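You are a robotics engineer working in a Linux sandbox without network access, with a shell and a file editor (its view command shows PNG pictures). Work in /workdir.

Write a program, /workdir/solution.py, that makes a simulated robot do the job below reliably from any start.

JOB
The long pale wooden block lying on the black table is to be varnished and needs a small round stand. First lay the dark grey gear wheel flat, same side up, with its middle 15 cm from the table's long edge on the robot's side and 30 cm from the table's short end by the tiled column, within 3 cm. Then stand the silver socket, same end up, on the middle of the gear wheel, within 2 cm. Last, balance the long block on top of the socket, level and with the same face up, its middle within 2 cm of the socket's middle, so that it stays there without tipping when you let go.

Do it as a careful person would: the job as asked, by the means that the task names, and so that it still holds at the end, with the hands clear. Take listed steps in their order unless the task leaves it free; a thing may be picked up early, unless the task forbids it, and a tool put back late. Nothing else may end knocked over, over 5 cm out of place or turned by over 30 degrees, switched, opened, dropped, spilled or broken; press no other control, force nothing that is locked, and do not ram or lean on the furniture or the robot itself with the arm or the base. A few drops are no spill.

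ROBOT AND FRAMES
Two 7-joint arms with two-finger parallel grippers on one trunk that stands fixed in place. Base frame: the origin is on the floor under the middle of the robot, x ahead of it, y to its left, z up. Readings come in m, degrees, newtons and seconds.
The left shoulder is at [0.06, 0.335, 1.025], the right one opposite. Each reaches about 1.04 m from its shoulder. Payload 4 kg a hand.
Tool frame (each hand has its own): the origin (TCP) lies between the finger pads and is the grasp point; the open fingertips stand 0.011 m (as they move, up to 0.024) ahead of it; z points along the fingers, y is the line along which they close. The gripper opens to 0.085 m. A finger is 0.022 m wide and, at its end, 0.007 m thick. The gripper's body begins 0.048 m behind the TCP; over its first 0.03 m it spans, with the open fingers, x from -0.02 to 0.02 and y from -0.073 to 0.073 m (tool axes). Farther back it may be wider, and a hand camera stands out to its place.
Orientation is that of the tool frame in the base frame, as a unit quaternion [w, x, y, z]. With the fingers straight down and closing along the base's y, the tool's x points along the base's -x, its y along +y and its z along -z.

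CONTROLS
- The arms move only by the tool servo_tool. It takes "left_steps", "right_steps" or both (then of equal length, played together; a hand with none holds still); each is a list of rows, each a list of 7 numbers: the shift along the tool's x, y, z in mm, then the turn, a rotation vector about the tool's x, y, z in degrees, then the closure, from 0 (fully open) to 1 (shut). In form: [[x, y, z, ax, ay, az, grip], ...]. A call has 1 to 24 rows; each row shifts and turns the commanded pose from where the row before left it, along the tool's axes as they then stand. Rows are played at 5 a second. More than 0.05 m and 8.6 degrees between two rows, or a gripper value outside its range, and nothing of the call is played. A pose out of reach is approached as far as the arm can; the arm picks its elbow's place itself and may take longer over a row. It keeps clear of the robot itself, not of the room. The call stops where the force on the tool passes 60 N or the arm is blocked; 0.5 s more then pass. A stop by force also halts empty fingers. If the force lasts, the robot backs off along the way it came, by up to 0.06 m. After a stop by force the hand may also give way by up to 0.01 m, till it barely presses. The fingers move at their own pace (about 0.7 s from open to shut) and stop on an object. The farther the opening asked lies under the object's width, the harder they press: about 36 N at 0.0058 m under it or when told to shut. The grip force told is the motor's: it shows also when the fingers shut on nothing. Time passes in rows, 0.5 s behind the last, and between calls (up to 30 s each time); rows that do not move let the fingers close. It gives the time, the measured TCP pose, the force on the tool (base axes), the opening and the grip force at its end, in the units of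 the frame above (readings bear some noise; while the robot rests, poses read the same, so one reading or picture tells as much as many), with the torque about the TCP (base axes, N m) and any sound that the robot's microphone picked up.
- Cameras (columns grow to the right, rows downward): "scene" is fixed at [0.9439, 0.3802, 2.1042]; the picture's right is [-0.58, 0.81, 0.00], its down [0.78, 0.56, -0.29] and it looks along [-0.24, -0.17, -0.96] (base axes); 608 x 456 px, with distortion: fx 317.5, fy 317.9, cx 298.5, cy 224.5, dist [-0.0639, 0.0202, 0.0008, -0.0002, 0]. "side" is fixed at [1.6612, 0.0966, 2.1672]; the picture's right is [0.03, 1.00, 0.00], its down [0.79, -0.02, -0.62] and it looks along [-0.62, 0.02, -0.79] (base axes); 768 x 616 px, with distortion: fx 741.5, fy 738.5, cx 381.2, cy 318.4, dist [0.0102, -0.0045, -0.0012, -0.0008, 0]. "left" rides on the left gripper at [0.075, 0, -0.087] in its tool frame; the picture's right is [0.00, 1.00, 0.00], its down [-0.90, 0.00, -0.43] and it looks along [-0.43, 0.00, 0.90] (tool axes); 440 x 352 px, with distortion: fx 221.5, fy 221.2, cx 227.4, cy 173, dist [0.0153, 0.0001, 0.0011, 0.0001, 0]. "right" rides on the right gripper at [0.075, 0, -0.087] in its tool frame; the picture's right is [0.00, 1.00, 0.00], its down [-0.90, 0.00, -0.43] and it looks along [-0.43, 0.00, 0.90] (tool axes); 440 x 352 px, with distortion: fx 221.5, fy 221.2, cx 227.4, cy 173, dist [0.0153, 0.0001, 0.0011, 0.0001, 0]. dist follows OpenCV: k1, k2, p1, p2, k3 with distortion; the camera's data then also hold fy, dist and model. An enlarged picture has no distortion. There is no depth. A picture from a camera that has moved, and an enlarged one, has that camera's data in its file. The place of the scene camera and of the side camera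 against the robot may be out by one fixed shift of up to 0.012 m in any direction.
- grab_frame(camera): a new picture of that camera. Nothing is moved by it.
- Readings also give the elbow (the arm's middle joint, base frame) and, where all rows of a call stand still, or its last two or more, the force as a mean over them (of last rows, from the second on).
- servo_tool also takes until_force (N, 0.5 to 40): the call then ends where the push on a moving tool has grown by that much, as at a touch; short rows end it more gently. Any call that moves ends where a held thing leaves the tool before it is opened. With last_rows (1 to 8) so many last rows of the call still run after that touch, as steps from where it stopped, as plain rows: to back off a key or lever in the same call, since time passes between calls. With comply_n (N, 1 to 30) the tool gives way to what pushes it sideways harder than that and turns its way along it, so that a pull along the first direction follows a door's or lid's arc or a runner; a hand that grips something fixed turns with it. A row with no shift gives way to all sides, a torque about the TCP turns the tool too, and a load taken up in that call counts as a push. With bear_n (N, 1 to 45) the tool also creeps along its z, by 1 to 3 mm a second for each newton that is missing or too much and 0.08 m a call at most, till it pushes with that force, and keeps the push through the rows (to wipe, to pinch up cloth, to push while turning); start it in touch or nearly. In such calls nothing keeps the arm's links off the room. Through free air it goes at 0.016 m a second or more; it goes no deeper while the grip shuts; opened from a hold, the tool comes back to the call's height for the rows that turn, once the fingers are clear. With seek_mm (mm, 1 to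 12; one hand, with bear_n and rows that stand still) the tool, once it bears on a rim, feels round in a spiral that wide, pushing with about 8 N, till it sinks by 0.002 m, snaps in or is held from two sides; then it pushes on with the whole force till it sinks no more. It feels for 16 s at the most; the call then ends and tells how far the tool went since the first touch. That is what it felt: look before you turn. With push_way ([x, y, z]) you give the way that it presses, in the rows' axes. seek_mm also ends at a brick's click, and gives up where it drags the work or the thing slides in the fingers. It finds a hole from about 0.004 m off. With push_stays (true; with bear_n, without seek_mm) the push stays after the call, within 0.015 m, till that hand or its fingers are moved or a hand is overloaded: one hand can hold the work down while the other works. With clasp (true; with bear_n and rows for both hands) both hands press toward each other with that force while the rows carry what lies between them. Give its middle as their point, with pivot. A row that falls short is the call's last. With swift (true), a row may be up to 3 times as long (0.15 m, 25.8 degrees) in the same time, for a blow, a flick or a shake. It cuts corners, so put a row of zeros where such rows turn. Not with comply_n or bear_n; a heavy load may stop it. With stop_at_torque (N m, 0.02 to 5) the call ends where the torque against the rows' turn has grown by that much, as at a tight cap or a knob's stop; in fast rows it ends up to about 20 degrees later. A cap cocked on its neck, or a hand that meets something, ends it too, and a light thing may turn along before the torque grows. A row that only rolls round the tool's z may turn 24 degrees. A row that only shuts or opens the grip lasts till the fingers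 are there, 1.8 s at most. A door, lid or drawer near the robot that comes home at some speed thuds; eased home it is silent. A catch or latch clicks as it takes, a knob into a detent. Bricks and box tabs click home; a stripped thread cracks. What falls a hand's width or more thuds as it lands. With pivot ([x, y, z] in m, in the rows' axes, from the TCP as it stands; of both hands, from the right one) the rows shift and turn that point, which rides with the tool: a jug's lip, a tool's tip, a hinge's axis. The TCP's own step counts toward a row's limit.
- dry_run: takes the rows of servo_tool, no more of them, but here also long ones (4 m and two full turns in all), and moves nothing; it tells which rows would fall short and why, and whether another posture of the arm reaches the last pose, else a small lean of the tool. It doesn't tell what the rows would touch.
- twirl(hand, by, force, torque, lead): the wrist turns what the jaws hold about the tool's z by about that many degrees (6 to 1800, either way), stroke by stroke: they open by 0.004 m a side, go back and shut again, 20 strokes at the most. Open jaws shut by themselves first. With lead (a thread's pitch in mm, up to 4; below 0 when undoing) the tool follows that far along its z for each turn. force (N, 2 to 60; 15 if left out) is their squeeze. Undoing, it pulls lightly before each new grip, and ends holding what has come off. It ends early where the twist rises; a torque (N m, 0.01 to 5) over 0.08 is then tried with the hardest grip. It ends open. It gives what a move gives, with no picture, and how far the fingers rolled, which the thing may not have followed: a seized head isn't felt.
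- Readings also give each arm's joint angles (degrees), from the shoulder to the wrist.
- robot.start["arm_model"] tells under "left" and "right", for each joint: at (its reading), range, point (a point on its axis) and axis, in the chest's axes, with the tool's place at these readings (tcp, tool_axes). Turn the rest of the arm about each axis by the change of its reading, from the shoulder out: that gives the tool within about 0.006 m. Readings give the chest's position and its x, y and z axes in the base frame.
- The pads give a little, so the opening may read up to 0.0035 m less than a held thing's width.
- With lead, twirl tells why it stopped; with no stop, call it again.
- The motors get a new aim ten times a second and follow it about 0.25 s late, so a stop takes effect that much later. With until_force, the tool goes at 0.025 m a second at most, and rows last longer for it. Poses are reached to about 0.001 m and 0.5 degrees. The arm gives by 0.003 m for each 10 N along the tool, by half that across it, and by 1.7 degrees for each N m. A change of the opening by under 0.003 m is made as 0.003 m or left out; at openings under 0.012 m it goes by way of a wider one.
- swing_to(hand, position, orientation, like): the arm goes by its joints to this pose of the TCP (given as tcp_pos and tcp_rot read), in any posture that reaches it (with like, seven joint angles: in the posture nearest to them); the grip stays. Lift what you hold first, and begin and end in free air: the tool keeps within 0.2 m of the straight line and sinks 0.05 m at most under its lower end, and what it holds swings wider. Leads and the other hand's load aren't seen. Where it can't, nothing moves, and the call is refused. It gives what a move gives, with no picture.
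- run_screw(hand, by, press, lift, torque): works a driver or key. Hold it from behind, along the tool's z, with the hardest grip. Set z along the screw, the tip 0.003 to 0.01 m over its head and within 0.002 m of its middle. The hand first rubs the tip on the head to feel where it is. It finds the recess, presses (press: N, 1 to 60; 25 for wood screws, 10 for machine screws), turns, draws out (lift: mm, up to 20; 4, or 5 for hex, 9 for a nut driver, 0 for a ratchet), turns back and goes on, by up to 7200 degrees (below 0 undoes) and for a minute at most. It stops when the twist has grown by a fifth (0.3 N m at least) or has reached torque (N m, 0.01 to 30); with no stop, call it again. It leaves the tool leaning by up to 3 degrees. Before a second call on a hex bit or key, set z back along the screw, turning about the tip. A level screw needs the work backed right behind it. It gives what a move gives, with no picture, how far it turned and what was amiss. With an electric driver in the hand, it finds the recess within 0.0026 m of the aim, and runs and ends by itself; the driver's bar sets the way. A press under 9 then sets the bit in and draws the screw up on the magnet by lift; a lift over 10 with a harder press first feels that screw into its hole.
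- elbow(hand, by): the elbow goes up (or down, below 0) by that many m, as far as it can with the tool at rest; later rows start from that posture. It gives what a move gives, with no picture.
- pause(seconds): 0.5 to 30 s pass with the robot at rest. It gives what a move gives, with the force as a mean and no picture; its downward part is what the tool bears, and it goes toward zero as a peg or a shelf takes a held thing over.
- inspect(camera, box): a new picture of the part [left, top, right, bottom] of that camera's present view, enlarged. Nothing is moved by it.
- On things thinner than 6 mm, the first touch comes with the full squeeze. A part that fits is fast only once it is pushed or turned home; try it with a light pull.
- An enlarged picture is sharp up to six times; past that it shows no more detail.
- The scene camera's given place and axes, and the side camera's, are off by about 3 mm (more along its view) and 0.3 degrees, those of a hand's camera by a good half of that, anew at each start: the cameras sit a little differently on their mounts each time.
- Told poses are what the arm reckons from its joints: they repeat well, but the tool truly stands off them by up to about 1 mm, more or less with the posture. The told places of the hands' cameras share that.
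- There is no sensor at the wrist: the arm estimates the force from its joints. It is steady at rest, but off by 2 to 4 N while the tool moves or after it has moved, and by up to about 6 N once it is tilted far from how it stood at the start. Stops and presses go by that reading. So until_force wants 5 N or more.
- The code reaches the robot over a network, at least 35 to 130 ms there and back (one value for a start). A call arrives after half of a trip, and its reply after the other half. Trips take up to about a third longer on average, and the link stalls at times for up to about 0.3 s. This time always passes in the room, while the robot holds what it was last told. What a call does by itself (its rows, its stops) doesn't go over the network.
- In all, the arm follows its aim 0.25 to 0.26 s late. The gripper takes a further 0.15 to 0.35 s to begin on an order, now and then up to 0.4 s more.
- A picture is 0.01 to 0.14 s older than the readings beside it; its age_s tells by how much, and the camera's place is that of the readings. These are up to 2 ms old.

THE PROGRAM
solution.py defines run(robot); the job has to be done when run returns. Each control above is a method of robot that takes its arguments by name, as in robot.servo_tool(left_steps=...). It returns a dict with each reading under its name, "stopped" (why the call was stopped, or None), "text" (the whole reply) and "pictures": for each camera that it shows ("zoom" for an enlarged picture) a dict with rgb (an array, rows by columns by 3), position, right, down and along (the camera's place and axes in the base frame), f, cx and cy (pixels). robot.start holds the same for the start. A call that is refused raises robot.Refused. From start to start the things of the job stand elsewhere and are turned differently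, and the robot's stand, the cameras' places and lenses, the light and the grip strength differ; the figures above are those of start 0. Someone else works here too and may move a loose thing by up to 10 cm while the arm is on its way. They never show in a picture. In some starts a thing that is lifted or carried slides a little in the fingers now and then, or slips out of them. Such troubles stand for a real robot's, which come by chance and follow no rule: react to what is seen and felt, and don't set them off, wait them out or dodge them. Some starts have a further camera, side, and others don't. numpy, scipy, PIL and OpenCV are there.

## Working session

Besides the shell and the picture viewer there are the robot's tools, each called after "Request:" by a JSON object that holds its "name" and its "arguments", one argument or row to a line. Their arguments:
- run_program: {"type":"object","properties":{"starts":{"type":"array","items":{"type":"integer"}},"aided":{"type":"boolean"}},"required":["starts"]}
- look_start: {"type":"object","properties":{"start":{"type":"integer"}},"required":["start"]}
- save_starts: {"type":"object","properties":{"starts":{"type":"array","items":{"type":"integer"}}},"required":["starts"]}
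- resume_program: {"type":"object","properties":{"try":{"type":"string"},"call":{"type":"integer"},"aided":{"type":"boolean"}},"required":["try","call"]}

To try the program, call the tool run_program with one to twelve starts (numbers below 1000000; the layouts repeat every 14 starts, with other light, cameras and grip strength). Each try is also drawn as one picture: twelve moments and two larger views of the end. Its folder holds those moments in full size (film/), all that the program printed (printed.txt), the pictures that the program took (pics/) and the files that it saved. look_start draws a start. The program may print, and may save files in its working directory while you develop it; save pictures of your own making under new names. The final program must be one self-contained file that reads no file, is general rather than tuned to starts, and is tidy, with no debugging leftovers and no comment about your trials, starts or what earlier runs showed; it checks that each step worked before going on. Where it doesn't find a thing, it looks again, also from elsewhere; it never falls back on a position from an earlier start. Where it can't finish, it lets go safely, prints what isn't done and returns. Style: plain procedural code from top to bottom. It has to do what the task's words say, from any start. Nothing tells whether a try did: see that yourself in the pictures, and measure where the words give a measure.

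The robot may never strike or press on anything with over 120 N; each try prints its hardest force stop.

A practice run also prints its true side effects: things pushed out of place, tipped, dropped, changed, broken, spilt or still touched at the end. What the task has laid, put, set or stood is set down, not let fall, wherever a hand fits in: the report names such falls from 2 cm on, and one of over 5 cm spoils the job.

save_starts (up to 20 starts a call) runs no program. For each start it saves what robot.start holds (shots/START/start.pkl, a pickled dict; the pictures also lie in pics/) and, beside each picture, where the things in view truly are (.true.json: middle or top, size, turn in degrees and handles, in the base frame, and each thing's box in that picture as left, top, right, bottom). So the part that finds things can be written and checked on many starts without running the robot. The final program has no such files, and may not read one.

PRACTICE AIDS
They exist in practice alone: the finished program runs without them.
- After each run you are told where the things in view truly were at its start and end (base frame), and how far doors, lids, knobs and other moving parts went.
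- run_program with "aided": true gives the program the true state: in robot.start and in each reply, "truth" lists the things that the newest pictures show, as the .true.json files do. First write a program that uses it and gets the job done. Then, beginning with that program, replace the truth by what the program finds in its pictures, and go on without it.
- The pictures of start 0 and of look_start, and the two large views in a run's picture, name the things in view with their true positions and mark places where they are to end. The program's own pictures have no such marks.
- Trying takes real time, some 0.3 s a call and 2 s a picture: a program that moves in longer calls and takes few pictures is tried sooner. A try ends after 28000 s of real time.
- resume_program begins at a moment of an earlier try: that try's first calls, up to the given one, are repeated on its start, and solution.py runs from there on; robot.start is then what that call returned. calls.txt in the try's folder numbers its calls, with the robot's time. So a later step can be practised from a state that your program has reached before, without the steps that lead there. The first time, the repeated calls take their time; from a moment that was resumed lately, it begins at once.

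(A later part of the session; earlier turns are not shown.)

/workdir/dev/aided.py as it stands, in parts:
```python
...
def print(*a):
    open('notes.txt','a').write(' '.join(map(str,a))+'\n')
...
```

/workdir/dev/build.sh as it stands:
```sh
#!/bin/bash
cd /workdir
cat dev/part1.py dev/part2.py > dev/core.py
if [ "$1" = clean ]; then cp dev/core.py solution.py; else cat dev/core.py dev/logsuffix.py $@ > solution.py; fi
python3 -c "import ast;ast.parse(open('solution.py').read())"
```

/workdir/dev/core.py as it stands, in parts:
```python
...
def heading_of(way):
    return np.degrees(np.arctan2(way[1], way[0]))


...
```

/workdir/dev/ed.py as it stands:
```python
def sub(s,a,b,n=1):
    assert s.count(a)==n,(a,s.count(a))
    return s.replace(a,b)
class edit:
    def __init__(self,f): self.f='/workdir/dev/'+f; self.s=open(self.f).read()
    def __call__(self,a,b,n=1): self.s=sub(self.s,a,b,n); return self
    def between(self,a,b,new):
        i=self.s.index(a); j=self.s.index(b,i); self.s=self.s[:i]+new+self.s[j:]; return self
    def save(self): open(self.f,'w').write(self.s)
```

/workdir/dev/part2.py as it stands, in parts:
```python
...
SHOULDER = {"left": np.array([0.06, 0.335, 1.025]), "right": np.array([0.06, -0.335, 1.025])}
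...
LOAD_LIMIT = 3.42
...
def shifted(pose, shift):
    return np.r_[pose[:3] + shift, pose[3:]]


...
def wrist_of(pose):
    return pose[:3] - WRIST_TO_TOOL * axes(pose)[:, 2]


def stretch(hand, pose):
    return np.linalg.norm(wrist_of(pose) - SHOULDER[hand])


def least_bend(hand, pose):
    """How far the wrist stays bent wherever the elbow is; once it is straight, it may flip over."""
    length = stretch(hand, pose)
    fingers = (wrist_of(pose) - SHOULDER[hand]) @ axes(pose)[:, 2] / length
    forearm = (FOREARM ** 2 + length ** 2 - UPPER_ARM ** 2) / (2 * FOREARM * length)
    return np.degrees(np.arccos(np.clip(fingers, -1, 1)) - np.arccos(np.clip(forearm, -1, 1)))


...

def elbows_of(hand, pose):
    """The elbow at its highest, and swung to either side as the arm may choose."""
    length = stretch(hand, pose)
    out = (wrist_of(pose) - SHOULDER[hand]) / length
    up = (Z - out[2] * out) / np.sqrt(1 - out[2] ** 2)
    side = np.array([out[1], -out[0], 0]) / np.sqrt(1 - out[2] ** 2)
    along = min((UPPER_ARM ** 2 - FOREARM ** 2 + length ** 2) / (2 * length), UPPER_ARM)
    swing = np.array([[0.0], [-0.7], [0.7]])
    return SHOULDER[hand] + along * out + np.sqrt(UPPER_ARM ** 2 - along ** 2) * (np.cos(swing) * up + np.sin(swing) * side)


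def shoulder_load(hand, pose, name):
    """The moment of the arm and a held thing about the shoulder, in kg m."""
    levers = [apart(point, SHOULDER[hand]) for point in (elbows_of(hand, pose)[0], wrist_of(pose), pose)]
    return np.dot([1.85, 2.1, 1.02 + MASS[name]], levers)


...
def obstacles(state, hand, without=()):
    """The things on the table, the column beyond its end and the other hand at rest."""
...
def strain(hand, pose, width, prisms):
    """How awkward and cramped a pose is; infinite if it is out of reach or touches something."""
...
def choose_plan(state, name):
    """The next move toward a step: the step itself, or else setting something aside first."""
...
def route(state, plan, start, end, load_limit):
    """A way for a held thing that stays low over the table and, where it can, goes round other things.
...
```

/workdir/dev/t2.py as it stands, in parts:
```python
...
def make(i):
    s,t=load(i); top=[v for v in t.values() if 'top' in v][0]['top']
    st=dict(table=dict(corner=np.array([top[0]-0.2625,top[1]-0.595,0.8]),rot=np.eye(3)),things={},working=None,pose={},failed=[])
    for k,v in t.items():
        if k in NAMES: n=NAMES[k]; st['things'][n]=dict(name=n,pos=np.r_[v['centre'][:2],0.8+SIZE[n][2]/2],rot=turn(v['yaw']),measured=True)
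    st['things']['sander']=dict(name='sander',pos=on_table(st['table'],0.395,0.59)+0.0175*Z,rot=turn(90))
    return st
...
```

```bash
cd /workdir/dev && cat t2.py; ./build.sh; python3 t2.py > out/t2_before.txt 2>&1; python3 - <<'E'
from ed import *
e=edit('part2.py')
e('''def elbows_of(hand, pose):
    """The elbow at its highest, and swung to either side as the arm may choose."""
''','''def roll_of(hand, pose):
    return pose[3] - heading_of(wrist_of(pose) - SHOULDER[hand])


def elbows_of(hand, pose):
    """The elbow at its highest, and swung to either side as the arm may choose, farther behind a tilted hand."""
''')
e('''    swing = np.array([[0.0], [-0.7], [0.7]])
''','''    farther = 0.5 * roll_of(hand, pose) * np.sin(np.radians(pose[4]))
    swing = np.radians([[0], [min(farther, 0) - 40], [max(farther, 0) + 40]])
''')
e('''    length = stretch(hand, pose)
    roll = pose[3] - heading_of(wrist_of(pose) - SHOULDER[hand])
''','''    length, roll = stretch(hand, pose), roll_of(hand, pose)
''')
e.save()
E
./build.sh; python3 t2.py > out/t2_after.txt 2>&1; diff out/t2_before.txt out/t2_after.txt | cut -c1-220; cat out/t2_after.txt | cut -c1-200 | head -60
```

```text
import sys,time; sys.path.insert(0,'/workdir/dev')
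from common import load,NAMES
from core import *
np.set_printoptions(suppress=True,precision=3,linewidth=200)
def make(i):
    s,t=load(i); top=[v for v in t.values() if 'top' in v][0]['top']
    st=dict(table=dict(corner=np.array([top[0]-0.2625,top[1]-0.595,0.8]),rot=np.eye(3)),things={},working=None,pose={},failed=[])
    for k,v in t.items():
        if k in NAMES: n=NAMES[k]; st['things'][n]=dict(name=n,pos=np.r_[v['centre'][:2],0.8+SIZE[n][2]/2],rot=turn(v['yaw']),measured=True)
    st['things']['sander']=dict(name='sander',pos=on_table(st['table'],0.395,0.59)+0.0175*Z,rot=turn(90))
    return st
if __name__=='__main__':
  for i in range(14):
    st=make(i)
    for n in STEPS:
      for k in range(4):
        t0=time.time(); p=choose_plan(st,n); t1=time.time()
        if p is None: print(i,n,None); break
        r=route(st,p,p['grasp'],shifted(p['place'],0.02*Z),LOAD_LIMIT); h=p['hand']
        lb=lambda q:round(least_bend(h,q))
        print(i,p['name'],'goal' if p['to_goal'] else 'SPARE',round(p['cost'],1),h,p['grasp'].round(3).tolist(),p['place'].round(3).tolist(),'d',round(stretch(h,p['grasp']),3),'load',round(shoulder_load(h,p['grasp'],n),2),'r',len(r),round(r[:,2].max()-p['grasp'][2],3),'lb',lb(p['grasp']),lb(viewpoint(p,p['grasp'])),min(map(lb,r)),lb(p['place']),lb(viewpoint(p,p['place'])),round(t1-t0,1))
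        st['things'][p['name']]=dict(held_thing(p,p['place']),measured=True)
        if is_done(st,n): break
1,3c1,3
< 0 gear goal 3.3 right [0.594, -0.307, 0.818, 0.0, 5.0] [0.685, -0.13, 0.818, 10.0, 5.0] d 0.518 load 2.45 r 11 0.02 lb 42 56 45 59 71 0.5
< 0 socket goal 4.4 left [0.786, 0.085, 0.831, -20.0, 25.0] [0.682, -0.128, 0.857, -30.0, 25.0] d 0.643 load 2.93 r 15 0.046 lb 39 43 40 44 49 0.5
< 0 block goal 7.2 right [0.582, 0.231, 0.838, 88.0, 25.0] [0.683, -0.131, 0.902, 30.0, 25.0] d 0.683 load 3.25 r 21 0.084 lb 56 73 30 33 55 0.4
---
> 0 gear goal 3.3 right [0.594, -0.307, 0.818, 0.0, 5.0] [0.685, -0.13, 0.818, 10.0, 5.0] d 0.518 load 2.45 r 11 0.02 lb 42 56 45 59 71 0.6
> 0 socket goal 4.4 left [0.786, 0.085, 0.831, -20.0, 25.0] [0.682, -0.128, 0.857, -30.0, 25.0] d 0.643 load 2.93 r 15 0.046 lb 39 43 40 44 49 0.6
> 0 block goal 7.2 right [0.582, 0.231, 0.838, 88.0, 25.0] [0.683, -0.131, 0.902, 30.0, 25.0] d 0.683 load 3.25 r 21 0.084 lb 56 73 30 33 55 0.5
7,9c7,9
< 2 gear goal 10.9 right [0.903, -0.229, 0.821, 10.0, 35.0] [0.686, -0.129, 0.821, 60.0, 35.0] d 0.674 load 3.5 r 14 0.02 lb 32 34 23 24 34 0.2
< 2 socket goal 4.5 left [0.8, 0.098, 0.831, -20.0, 25.0] [0.683, -0.128, 0.857, -30.0, 25.0] d 0.652 load 2.97 r 16 0.046 lb 40 45 43 44 49 0.5
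< 2 block goal 8.7 right [0.625, 0.213, 0.838, 81.0, 30.0] [0.684, -0.131, 0.902, 40.0, 30.0] d 0.674 load 3.26 r 21 0.084 lb 48 65 19 27 50 0.4
---
> 2 gear goal 10.9 right [0.903, -0.229, 0.821, 10.0, 35.0] [0.686, -0.13, 0.821, -20.0, 35.0] d 0.674 load 3.5 r 15 0.02 lb 32 34 19 21 30 0.2
> 2 socket goal 4.5 left [0.8, 0.098, 0.831, -20.0, 25.0] [0.683, -0.128, 0.857, -30.0, 25.0] d 0.652 load 2.97 r 16 0.046 lb 40 45 43 44 49 0.8
> 2 block goal 8.7 right [0.625, 0.213, 0.838, 81.0, 30.0] [0.684, -0.131, 0.902, 40.0, 30.0] d 0.674 load 3.26 r 21 0.084 lb 48 65 19 27 50 0.5
11,12c11,12
< 3 socket goal 4.4 left [0.798, 0.06, 0.831, -20.0, 25.0] [0.683, -0.128, 0.857, -30.0, 25.0] d 0.662 load 3.02 r 14 0.046 lb 42 46 45 44 49 0.5
< 3 block goal 8.4 left [0.661, 0.169, 0.838, -92.0, 25.0] [0.684, -0.129, 0.902, -40.0, 25.0] d 0.614 load 2.81 r 22 0.084 lb 58 83 52 49 67 0.4
---
> 3 socket goal 4.4 left [0.798, 0.06, 0.831, -20.0, 25.0] [0.683, -0.128, 0.857, -30.0, 25.0] d 0.662 load 3.02 r 14 0.046 lb 42 46 45 44 49 0.7
> 3 block goal 8.4 left [0.661, 0.169, 0.838, -92.0, 25.0] [0.684, -0.129, 0.902, -40.0, 25.0] d 0.614 load 2.81 r 22 0.084 lb 58 83 52 49 67 0.5
14c14
< 4 socket goal 31.0 left [0.976, 0.0, 0.84, -20.0, 55.0] [0.683, -0.173, 0.866, -80.0, 55.0] d 0.722 load 3.47 r 19 0.046 lb 22 17 9 28 34 0.3
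---
> 4 socket goal 31.0 left [0.976, 0.0, 0.84, -20.0, 55.0] [0.683, -0.173, 0.866, -80.0, 55.0] d 0.722 load 3.47 r 19 0.046 lb 22 17 9 28 34 0.2
17c17
< 5 socket goal 7.1 right [0.866, -0.038, 0.83, 20.0, 35.0] [0.682, -0.084, 0.856, 60.0, 35.0] d 0.684 load 3.19 r 12 0.046 lb 35 37 25 26 36 0.4
---
> 5 socket goal 7.2 right [0.866, -0.038, 0.83, 20.0, 35.0] [0.68, -0.079, 0.856, -10.0, 35.0] d 0.684 load 3.19 r 11 0.046 lb 35 37 24 22 31 0.4
23,25c23,25
< 7 socket goal 3.3 right [0.782, -0.135, 0.83, 20.0, 20.0] [0.633, -0.131, 0.856, 20.0, 20.0] d 0.651 load 2.93 r 9 0.046 lb 46 53 32 29 40 0.5
< 7 block goal 6.0 left [0.662, 0.1, 0.837, -92.0, 15.0] [0.635, -0.129, 0.901, -40.0, 15.0] d 0.634 load 2.89 r 16 0.084 lb 61 87 63 64 88 0.4
< 8 gear goal 2.6 right [0.757, -0.223, 0.819, -10.0, 10.0] [0.636, -0.08, 0.819, 0.0, 10.0] d 0.663 load 3.19 r 11 0.02 lb 59 69 49 47 58 0.3
---
> 7 socket goal 3.3 right [0.782, -0.135, 0.83, 20.0, 20.0] [0.633, -0.131, 0.856, 20.0, 20.0] d 0.651 load 2.93 r 9 0.046 lb 46 53 32 29 40 0.6
> 7 block goal 6.0 left [0.662, 0.1, 0.837, -92.0, 15.0] [0.635, -0.129, 0.901, -40.0, 15.0] d 0.634 load 2.89 r 16 0.084 lb 61 87 63 64 88 0.5
> 8 gear goal 2.6 right [0.757, -0.223, 0.819, -10.0, 10.0] [0.636, -0.08, 0.819, 0.0, 10.0] d 0.663 load 3.19 r 11 0.02 lb 59 69 49 47 58 0.4
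31c31
< 10 gear goal 17.5 right [0.941, -0.314, 0.821, 0.0, 40.0] [0.635, -0.131, 0.821, -30.0, 40.0] d 0.683 load 3.59 r 20 0.02 lb 28 29 16 22 33 0.1
---
> 10 gear goal 17.5 right [0.941, -0.314, 0.821, 0.0, 40.0] [0.635, -0.131, 0.821, -30.0, 40.0] d 0.683 load 3.59 r 20 0.02 lb 28 29 16 22 33 0.2
35c35
< 11 socket goal 3.0 right [0.753, -0.094, 0.83, 20.0, 15.0] [0.634, -0.131, 0.856, 20.0, 15.0] d 0.662 load 2.93 r 9 0.046 lb 54 62 41 38 50 0.7
---
> 11 socket goal 3.0 right [0.753, -0.094, 0.83, 20.0, 15.0] [0.634, -0.131, 0.856, 20.0, 15.0] d 0.662 load 2.93 r 9 0.046 lb 54 62 41 38 50 0.6
37c37
< 12 gear goal 24.6 right [0.887, -0.126, 0.821, -30.0, 45.0] [0.587, 0.07, 0.821, -10.0, 45.0] d 0.713 load 3.64 r 22 0.02 lb 52 55 17 23 32 0.1
---
> 12 gear goal 22.6 right [0.887, -0.125, 0.821, -20.0, 35.0] [0.586, 0.07, 0.821, -10.0, 35.0] d 0.715 load 3.63 r 19 0.057 lb 53 55 33 31 40 0.1
39,42c39,42
< 12 block goal 3.3 left [0.701, 0.207, 0.835, -92.0, 0.0] [0.585, 0.07, 0.899, -60.0, 0.0] d 0.665 load 2.99 r 13 0.084 lb 71 97 71 68 102 0.3
< 13 gear goal 6.9 right [0.848, -0.181, 0.821, 10.0, 25.0] [0.685, -0.18, 0.821, -10.0, 25.0] d 0.676 load 3.41 r 11 0.02 lb 45 48 27 24 33 0.2
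< 13 socket goal 5.4 left [0.797, -0.023, 0.831, -30.0, 30.0] [0.681, -0.177, 0.857, -40.0, 30.0] d 0.67 load 3.09 r 12 0.046 lb 38 41 37 38 42 0.5
< 13 block goal 5.9 right [0.636, 0.066, 0.837, 88.0, 15.0] [0.684, -0.181, 0.901, 30.0, 15.0] d 0.666 load 3.08 r 16 0.084 lb 62 88 43 50 76 0.5
---
> 12 block goal 3.3 left [0.701, 0.207, 0.835, -92.0, 0.0] [0.585, 0.07, 0.899, -60.0, 0.0] d 0.665 load 2.99 r 13 0.084 lb 71 97 71 68 102 0.5
> 13 gear goal 6.9 right [0.848, -0.181, 0.821, 10.0, 25.0] [0.685, -0.18, 0.821, -10.0, 25.0] d 0.676 load 3.41 r 11 0.02 lb 45 48 27 24 33 0.3
> 13 socket goal 5.4 left [0.797, -0.023, 0.831, -30.0, 30.0] [0.681, -0.177, 0.857, -40.0, 30.0] d 0.67 load 3.09 r 12 0.046 lb 38 41 37 38 42 0.6
> 13 block goal 5.9 right [0.636, 0.066, 0.837, 88.0, 15.0] [0.684, -0.181, 0.901, 30.0, 15.0] d 0.666 load 3.08 r 16 0.084 lb 62 88 43 50 76 0.6
0 gear goal 3.3 right [0.594, -0.307, 0.818, 0.0, 5.0] [0.685, -0.13, 0.818, 10.0, 5.0] d 0.518 load 2.45 r 11 0.02 lb 42 56 45 59 71 0.6
0 socket goal 4.4 left [0.786, 0.085, 0.831, -20.0, 25.0] [0.682, -0.128, 0.857, -30.0, 25.0] d 0.643 load 2.93 r 15 0.046 lb 39 43 40 44 49 0.6
0 block goal 7.2 right [0.582, 0.231, 0.838, 88.0, 25.0] [0.683, -0.131, 0.902, 30.0, 25.0] d 0.683 load 3.25 r 21 0.084 lb 56 73 30 33 55 0.5
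1 gear goal 14.8 right [0.926, -0.289, 0.821, 0.0, 40.0] [0.635, -0.131, 0.821, -30.0, 40.0] d 0.67 load 3.52 r 19 0.02 lb 25 27 16 22 33 0.2
1 socket goal 2.9 right [0.618, -0.221, 0.828, 60.0, 0.0] [0.634, -0.13, 0.854, 40.0, 0.0] d 0.581 load 2.46 r 7 0.046 lb 56 70 60 66 80 1.1
1 block goal 6.7 left [0.624, 0.191, 0.837, -92.0, 15.0] [0.634, -0.129, 0.901, -40.0, 15.0] d 0.581 load 2.63 r 19 0.084 lb 55 81 55 64 88 0.5
2 gear goal 10.9 right [0.903, -0.229, 0.821, 10.0, 35.0] [0.686, -0.13, 0.821, -20.0, 35.0] d 0.674 load 3.5 r 15 0.02 lb 32 34 19 21 30 0.2
2 socket goal 4.5 left [0.8, 0.098, 0.831, -20.0, 25.0] [0.683, -0.128, 0.857, -30.0, 25.0] d 0.652 load 2.97 r 16 0.046 lb 40 45 43 44 49 0.8
2 block goal 8.7 right [0.625, 0.213, 0.838, 81.0, 30.0] [0.684, -0.131, 0.902, 40.0, 30.0] d 0.674 load 3.26 r 21 0.084 lb 48 65 19 27 50 0.5
3 gear goal 7.7 right [0.835, -0.059, 0.821, 20.0, 30.0] [0.686, -0.13, 0.821, -20.0, 30.0] d 0.671 load 3.43 r 11 0.02 lb 37 40 28 27 36 0.3
3 socket goal 4.4 left [0.798, 0.06, 0.831, -20.0, 25.0] [0.683, -0.128, 0.857, -30.0, 25.0] d 0.662 load 3.02 r 14 0.046 lb 42 46 45 44 49 0.7
3 block goal 8.4 left [0.661, 0.169, 0.838, -92.0, 25.0] [0.684, -0.129, 0.902, -40.0, 25.0] d 0.614 load 2.81 r 22 0.084 lb 58 83 52 49 67 0.5
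4 gear goal 9.0 right [0.871, -0.444, 0.821, -10.0, 30.0] [0.685, -0.18, 0.821, -20.0, 30.0] d 0.667 load 3.41 r 19 0.02 lb 36 40 23 22 32 0.2
4 socket goal 31.0 left [0.976, 0.0, 0.84, -20.0, 55.0] [0.683, -0.173, 0.866, -80.0, 55.0] d 0.722 load 3.47 r 19 0.046 lb 22 17 9 28 34 0.2
4 block goal 4.9 right [0.588, -0.013, 0.836, 88.0, 5.0] [0.684, -0.18, 0.9, 40.0, 5.0] d 0.616 load 2.78 r 13 0.084 lb 60 87 59 69 99 0.7
5 gear goal 2.4 right [0.7, -0.01, 0.82, 30.0, 15.0] [0.685, -0.08, 0.82, 20.0, 15.0] d 0.645 load 3.16 r 5 0.02 lb 50 58 45 43 52 0.5
5 socket goal 7.2 right [0.866, -0.038, 0.83, 20.0, 35.0] [0.68, -0.079, 0.856, -10.0, 35.0] d 0.684 load 3.19 r 11 0.046 lb 35 37 24 22 31 0.4
5 block goal 5.0 right [0.563, 0.201, 0.838, 88.0, 20.0] [0.683, -0.081, 0.902, 40.0, 20.0] d 0.667 load 3.14 r 19 0.084 lb 56 77 48 45 69 0.5
6 gear goal 2.9 left [0.751, 0.001, 0.82, -30.0, 20.0] [0.635, -0.08, 0.82, -30.0, 20.0] d 0.668 load 3.32 r 9 0.02 lb 49 54 41 38 46 0.4
6 socket goal 14.3 right [0.956, -0.113, 0.829, 10.0, 45.0] [0.63, -0.077, 0.855, -30.0, 45.0] d 0.706 load 3.36 r 19 0.046 lb 28 27 17 30 41 0.2
6 block goal 5.2 left [0.646, 0.213, 0.837, -92.0, 10.0] [0.634, -0.08, 0.901, -40.0, 10.0] d 0.603 load 2.71 r 19 0.084 lb 59 85 61 69 94 0.4
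7 gear goal 3.8 right [0.635, -0.345, 0.82, -20.0, 15.0] [0.636, -0.13, 0.82, 10.0, 15.0] d 0.509 load 2.5 r 13 0.02 lb 31 43 34 34 45 0.5
7 socket goal 3.3 right [0.782, -0.135, 0.83, 20.0, 20.0] [0.633, -0.131, 0.856, 20.0, 20.0] d 0.651 load 2.93 r 9 0.046 lb 46 53 32 29 40 0.6
7 block goal 6.0 left [0.662, 0.1, 0.837, -92.0, 15.0] [0.635, -0.129, 0.901, -40.0, 15.0] d 0.634 load 2.89 r 16 0.084 lb 61 87 63 64 88 0.5
8 gear goal 2.6 right [0.757, -0.223, 0.819, -10.0, 10.0] [0.636, -0.08, 0.819, 0.0, 10.0] d 0.663 load 3.19 r 11 0.02 lb 59 69 49 47 58 0.4
8 socket goal 25.3 right [0.983, -0.043, 0.827, 10.0, 55.0] [0.63, -0.076, 0.853, -40.0, 55.0] d 0.718 load 3.46 r 19 0.046 lb 20 16 12 42 52 0.2
8 block goal 3.0 right [0.542, 0.104, 0.836, 88.0, 5.0] [0.635, -0.08, 0.9, 50.0, 5.0] d 0.644 load 2.92 r 14 0.084 lb 64 92 61 66 99 0.6
9 gear goal 11.5 right [0.912, -0.222, 0.821, 10.0, 35.0] [0.685, -0.08, 0.821, -20.0, 35.0] d 0.684 load 3.54 r 15 0.02 lb 34 36 22 27 36 0.2
9 socket goal 15.0 left [0.948, 0.033, 0.829, -20.0, 45.0] [0.683, -0.075, 0.855, -70.0, 45.0] d 0.719 load 3.41 r 17 0.046 lb 33 30 19 23 30 0.3
9 block goal 8.4 left [0.736, 0.238, 0.838, -92.0, 20.0] [0.683, -0.079, 0.902, -40.0, 20.0] d 0.688 load 3.13 r 20 0.084 lb 75 97 58 55 77 0.3
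10 gear goal 17.5 right [0.941, -0.314, 0.821, 0.0, 40.0] [0.635, -0.131, 0.821, -30.0, 40.0] d 0.683 load 3.59 r 20 0.02 lb 28 29 16 22 33 0.2
10 socket goal 2.9 right [0.629, -0.232, 0.828, 50.0, 0.0] [0.634, -0.13, 0.854, 30.0, 0.0] d 0.589 load 2.5 r 7 0.046 lb 58 71 61 66 80 1.0
10 block goal 3.6 right [0.528, 0.034, 0.835, 88.0, 0.0] [0.634, -0.13, 0.899, 50.0, 0.0] d 0.608 load 2.72 r 13 0.084 lb 61 90 63 72 103 0.7
11 gear goal 2.5 right [0.545, -0.17, 0.817, 20.0, 0.0] [0.636, -0.13, 0.817, 20.0, 0.0] d 0.522 load 2.42 r 7 0.02 lb 48 62 50 61 74 0.8
11 socket goal 3.0 right [0.753, -0.094, 0.83, 20.0, 15.0] [0.634, -0.131, 0.856, 20.0, 15.0] d 0.662 load 2.93 r 9 0.046 lb 54 62 41 38 50 0.6
11 block goal 11.3 left [0.763, 0.122, 0.838, -85.0, 20.0] [0.635, -0.129, 0.902, -50.0, 20.0] d 0.709 load 3.28 r 17 0.084 lb 76 91 57 54 76 0.1
12 gear goal 22.6 right [0.887, -0.125, 0.821, -20.0, 35.0] [0.586, 0.07, 0.821, -10.0, 35.0] d 0.715 load 3.63 r 19 0.057 lb 53 55 33 31 40 0.1
12 socket goal 8.9 left [0.858, -0.008, 0.83, -20.0, 35.0] [0.584, 0.074, 0.856, -70.0, 35.0] d 0.694 load 3.24 r 17 0.046 lb 37 39 18 22 34 0.4
12 block goal 3.3 left [0.701, 0.207, 0.835, -92.0, 0.0] [0.585, 0.07, 0.899, -60.0, 0.0] d 0.665 load 2.99 r 13 0.084 lb 71 97 71 68 102 0.5
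13 gear goal 6.9 right [0.848, -0.181, 0.821, 10.0, 25.0] [0.685, -0.18, 0.821, -10.0, 25.0] d 0.676 load 3.41 r 11 0.02 lb 45 48 27 24 33 0.3
13 socket goal 5.4 left [0.797, -0.023, 0.831, -30.0, 30.0] [0.681, -0.177, 0.857, -40.0, 30.0] d 0.67 load 3.09 r 12 0.046 lb 38 41 37 38 42 0.6
13 block goal 5.9 right [0.636, 0.066, 0.837, 88.0, 15.0] [0.684, -0.181, 0.901, 30.0, 15.0] d 0.666 load 3.08 r 16 0.084 lb 62 88 43 50 76 0.6
```

```bash
cd /workdir/dev && python3 - <<'E'
from ed import *
e=edit('part2.py')
e('''as the arm may choose, farther behind a tilted hand."""''','''as the arm may choose, farther outward behind a tilted hand."""''')
e('''    farther = 0.5 * roll_of(hand, pose) * np.sin(np.radians(pose[4]))
    swing = np.radians([[0], [min(farther, 0) - 40], [max(farther, 0) + 40]])
''','''    outward = 1 if hand == "right" else -1
    farther = max(0.5 * outward * roll_of(hand, pose) * np.sin(np.radians(pose[4])), 0)
    swing = outward * np.radians([[0], [-40], [40 + farther]])
''')
e.save()
E
./build.sh; python3 t2.py > out/t2_after.txt 2>&1; diff <(sed 's/ [0-9.]*$//' out/t2_before.txt) <(sed 's/ [0-9.]*$//' out/t2_after.txt) | cut -c1-220; cd ..; grep -n "TIP" -A12 runs/019_start138/notes.txt | cut -c1-200 | head -20; grep -n "SLIP\|left the tool" -B3 -A8 runs/019_start138/notes.txt | grep "follow\|find_gear\|pick_up() =" | cut -c1-250 | head -20
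```

```text
7c7
< 2 gear goal 10.9 right [0.903, -0.229, 0.821, 10.0, 35.0] [0.686, -0.129, 0.821, 60.0, 35.0] d 0.674 load 3.5 r 14 0.02 lb 32 34 23 24 34
---
> 2 gear goal 10.9 right [0.903, -0.229, 0.821, 10.0, 35.0] [0.686, -0.13, 0.821, -20.0, 35.0] d 0.674 load 3.5 r 15 0.02 lb 32 34 19 21 30
17c17
< 5 socket goal 7.1 right [0.866, -0.038, 0.83, 20.0, 35.0] [0.682, -0.084, 0.856, 60.0, 35.0] d 0.684 load 3.19 r 12 0.046 lb 35 37 25 26 36
---
> 5 socket goal 7.2 right [0.866, -0.038, 0.83, 20.0, 35.0] [0.68, -0.079, 0.856, -10.0, 35.0] d 0.684 load 3.19 r 11 0.046 lb 35 37 24 22 31
37c37
< 12 gear goal 24.6 right [0.887, -0.126, 0.821, -30.0, 45.0] [0.587, 0.07, 0.821, -10.0, 45.0] d 0.713 load 3.64 r 22 0.02 lb 52 55 17 23 32
---
> 12 gear goal 22.6 right [0.887, -0.125, 0.821, -20.0, 35.0] [0.586, 0.07, 0.821, -10.0, 35.0] d 0.715 load 3.63 r 19 0.057 lb 53 55 33 31 40
227: 131.6 TIP [0.5683 -0.0163 0.836 -69.9 -20.]
228- 131.6   (call 98 stopped: stopped in row 6 (left hand): the held thing left the tool; the commanded pose is now the measured one | )
229- 133.3 - follow(left, [[0.8573 -0.0095 0.9206 -20.3 35.2], [0.5683 -0.0163 0.916 -69.9 -20.], [0.5683 -0.0163 0.836 -69.9 -20.]], 0.0150) = stopped in row 6 (left hand): the held thing left the to
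230- 135.1 - set_opening(left, 0.0850) = None w=0.0851 gf=0.0 [0.0s]
231- 139.8 - follow(left, [[0.5683 -0.0163 0.926 -69.9 -20.]], 0.0150) = None at [0.5679 -0.0155 0.9258 -70. -20.1] w=0.0851 gf=0.0 F=[-0.4, -2.7, -1.0] J=[39, 69, -5, 14, 15, 115, 33] psi=-11 lb=116 
232- 139.8 > survey()
233- 141.0   - follow(left, [[0.5371 0.01 0.98 -70. -20.1]]) = None at [0.5366 0.0101 0.9803 -69.9 -20.1] w=0.0851 gf=0.0 F=[1.4, -3.2, -0.1] J=[38, 56, -5, 32, 15, 109, 31] psi=-7 lb=110 [0.0s]
234- 144.9   - follow(left, [[0.3937 0.4 1.06 0. 0.]], 0.0400) = None at [0.3954 0.399 1.0597 -0.2292 0.2292] w=0.0851 gf=0.0 F=[-0.8, -1.6, 0.4] J=[-2, 5, 11, 99, -1, 76, 13] psi=1 lb=76 [0.0s]
235- 146.9   - follow(left, [[0.42 0.3 1.1 0. 0.]], 0.0400) = None at [0.4197 0.3013 1.1003 -0.1148 -0.2293] w=0.0851 gf=0.0 F=[-0.2, -3.5, 0.0] J=[8, 7, 4, 89, 0, 84, -4] psi=1 lb=84 [0.0s]
236- 150.5   - follow(left, [[0.3937 0.4 1.06 0. 0.]], 0.0400) = None at [0.3944 0.398 1.0601 -0.115 0.4585] w=0.0851 gf=0.0 F=[-1.4, -1.1, -0.6] J=[-18, 5, -7, 99, 0, 76, 11] psi=-1 lb=76 [0.0s]
237- 150.5     (call 106 grab_frame {'camera': 'scene'})
238- 150.5     fit block([0.7041 0.2035 0.825] hd 87.1 up [0. 0. 1.] match=0.95 outline=0.96 details=0.97)
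239- 150.5   - confirm(block([0.7029 0.2101 0.825] hd 87.2 up [0. 0. 1.] match=0.95 outline=0.97 details=0.96), 0.0150) = block([0.7041 0.2035 0.825] hd 87.1 up [0. 0. 1.] match=0.95 outline=0.96 deta
55-  42.1 < pick_up() = plan(right gear goal=True open=0.085 grasp=[0.8863 -0.1262 0.8212 -30. 45.] place=[0.5889 0.0738 0.8212 -10. 45.] cost=24.2 off=[-0.0066 -0. 0.005])  [0.4s]
59:  46.1     - follow(right, route22 [0.8863 -0.126 0.8242 -30.1 45.]..[0.5889 0.0738 0.8412 -10. 45.] zmax 0.841 zmin 0.824, 0.0210, 0.0025) = stopped in row 12 (right hand): the held thing left the tool at [0.8232 -0.1022 0.8496 -26.6 45.7] w=0.00
63-  48.3     - follow(right, [[0.8008 -0.0906 0.9033 -26.5 45.6]], 0.0150) = None at [0.8006 -0.0903 0.9034 -26.4 45.7] w=0.0000 gf=29.4 F=[-0.5, 2.3, -1.1] J=[31, 57, -1, 58, 53, 51, -88] psi=3 lb=42 [0.0s]
123-  78.4 < pick_up() = plan(left gear goal=True open=0.085 grasp=[0.7461 -0.0809 0.8208 -30. 25.] place=[0.5885 0.0742 0.8208 10. 25.] cost=6.0 off=[-0.0039 0. 0.0068])  [1.3s]
127:  82.8     - follow(left, route13 [0.7456 -0.081 0.8408 -30.4 24.8]..[0.5885 0.0742 0.8408 10. 25.] zmax 0.841 zmin 0.841, 0.0210, 0.0025) = stopped in row 16 (left hand): the held thing left the tool at [0.6567 0.0065 0.84 -7.3 25.] w=0.0288 gf=
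131-  85.1     - follow(left, [[0.6315 0.0094 0.8944 -7.3 25.]], 0.0150) = None at [0.6311 0.0091 0.894 -7.3 25.] w=0.0000 gf=32.0 F=[-1.0, -0.2, -0.5] J=[34, 40, -1, 82, 20, 36, -42] psi=-2 lb=35 [0.0s]
226- 131.6 < pick_up() = plan(left socket goal=True open=0.068 grasp=[0.8581 -0.009 0.8303 -20. 35.] place=[0.5844 0.077 0.8563 -70. 35.] cost=9.0 off=[-0.0026 -0. 0.0119])  [0.9s]
229: 133.3 - follow(left, [[0.8573 -0.0095 0.9206 -20.3 35.2], [0.5683 -0.0163 0.916 -69.9 -20.], [0.5683 -0.0163 0.836 -69.9 -20.]], 0.0150) = stopped in row 6 (left hand): the held thing left the tool at [0.8571 -0.0089 0.9167 -20.3 35.2] w=0.0056 
231- 139.8 - follow(left, [[0.5683 -0.0163 0.926 -69.9 -20.]], 0.0150) = None at [0.5679 -0.0155 0.9258 -70. -20.1] w=0.0851 gf=0.0 F=[-0.4, -2.7, -1.0] J=[39, 69, -5, 14, 15, 115, 33] psi=-11 lb=116 [0.0s]
233- 141.0   - follow(left, [[0.5371 0.01 0.98 -70. -20.1]]) = None at [0.5366 0.0101 0.9803 -69.9 -20.1] w=0.0851 gf=0.0 F=[1.4, -3.2, -0.1] J=[38, 56, -5, 32, 15, 109, 31] psi=-7 lb=110 [0.0s]
234- 144.9   - follow(left, [[0.3937 0.4 1.06 0. 0.]], 0.0400) = None at [0.3954 0.399 1.0597 -0.2292 0.2292] w=0.0851 gf=0.0 F=[-0.8, -1.6, 0.4] J=[-2, 5, 11, 99, -1, 76, 13] psi=1 lb=76 [0.0s]
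235- 146.9   - follow(left, [[0.42 0.3 1.1 0. 0.]], 0.0400) = None at [0.4197 0.3013 1.1003 -0.1148 -0.2293] w=0.0851 gf=0.0 F=[-0.2, -3.5, 0.0] J=[8, 7, 4, 89, 0, 84, -4] psi=1 lb=84 [0.0s]
236- 150.5   - follow(left, [[0.3937 0.4 1.06 0. 0.]], 0.0400) = None at [0.3944 0.398 1.0601 -0.115 0.4585] w=0.0851 gf=0.0 F=[-1.4, -1.1, -0.6] J=[-18, 5, -7, 99, 0, 76, 11] psi=-1 lb=76 [0.0s]
```

```bash
cd /workdir/dev && cat > t3.py <<'E'
from t2 import *
st=make(12); p=choose_plan(st,'gear'); print(p['grasp'],p['place'])
r=route(st,p,p['grasp'],shifted(p['place'],0.02*Z),LOAD_LIMIT)
for q in r: print(q.round(3),round(shoulder_load('right',q,'gear'),2),round(strain('right',q,0.079,obstacles(st,'right',('gear',))),1))
print({k:v['pos'] for k,v in st['things'].items()})
E
python3 t3.py; grep -h "pick_up() = plan(right gear" ../runs/01[348]_start{110,124,138}/notes.txt | cut -c1-170
```

```text
[  0.887  -0.125   0.821 -20.     35.   ] [  0.586   0.07    0.821 -10.     35.   ]
[  0.887  -0.125   0.824 -20.     35.   ] 3.63 6.7
[  0.87   -0.114   0.824 -19.444  35.   ] 3.57 7.6
[  0.853  -0.104   0.843 -18.889  35.   ] 3.5 inf
[  0.837  -0.093   0.843 -18.333  35.   ] 3.45 inf
[  0.82   -0.082   0.843 -17.778  35.   ] 3.39 inf
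[  0.803  -0.071   0.841 -17.222  35.   ] 3.34 inf
[  0.787  -0.06    0.841 -16.667  35.   ] 3.29 inf
[  0.77   -0.049   0.841 -16.111  35.   ] 3.24 inf
[  0.753  -0.039   0.841 -15.556  35.   ] 3.19 4.7
[  0.737  -0.028   0.841 -15.     35.   ] 3.14 3.8
[  0.72   -0.017   0.841 -14.444  35.   ] 3.1 3.1
[  0.703  -0.006   0.855 -13.889  35.   ] 3.05 2.7
[  0.687   0.005   0.858 -13.333  35.   ] 3.01 2.5
[  0.67    0.016   0.878 -12.778  35.   ] 2.96 2.1
[  0.653   0.026   0.878 -12.222  35.   ] 2.93 2.9
[  0.636   0.037   0.878 -11.667  35.   ] 2.89 2.4
[  0.62    0.048   0.87  -11.111  35.   ] 2.87 2.0
[  0.603   0.059   0.85  -10.556  35.   ] 2.86 1.7
[  0.586   0.07    0.841 -10.     35.   ] 2.84 1.8
{'gear': array([ 0.886, -0.125,  0.813]), 'socket': array([ 0.862, -0.01 ,  0.819]), 'block': array([0.701, 0.207, 0.825]), 'sander': array([0.831, 0.36 , 0.818])}
  39.9 < pick_up() = plan(right gear goal=True open=0.085 grasp=[0.8891 -0.1265 0.8212 -30. 45.] place=[0.5909 0.0744 0.8212 -10. 45.] cost=24.9 off=[-0.0066 -0. 0.005]) 
  40.8 < pick_up() = plan(right gear goal=True open=0.085 grasp=[0.8889 -0.1266 0.8212 -30. 45.] place=[0.5902 0.0748 0.8212 -10. 45.] cost=24.8 off=[-0.0066 -0. 0.005]) 
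  68.2 < pick_up() = plan(right gear goal=True open=0.085 grasp=[0.841 -0.1136 0.8211 -30. 30.] place=[0.5899 0.075 0.8211 0. 30.] cost=17.0 off=[-0.0047 -0. 0.0066])  [0
  46.0 < pick_up() = plan(right gear goal=True open=0.085 grasp=[0.7968 -0.0833 0.8211 -30. 30.] place=[0.5884 0.0743 0.8211 0. 30.] cost=11.4 off=[-0.0047 -0. 0.0066])  grep: ../runs/01[348]_start110/notes.txt: No such file or directory
```

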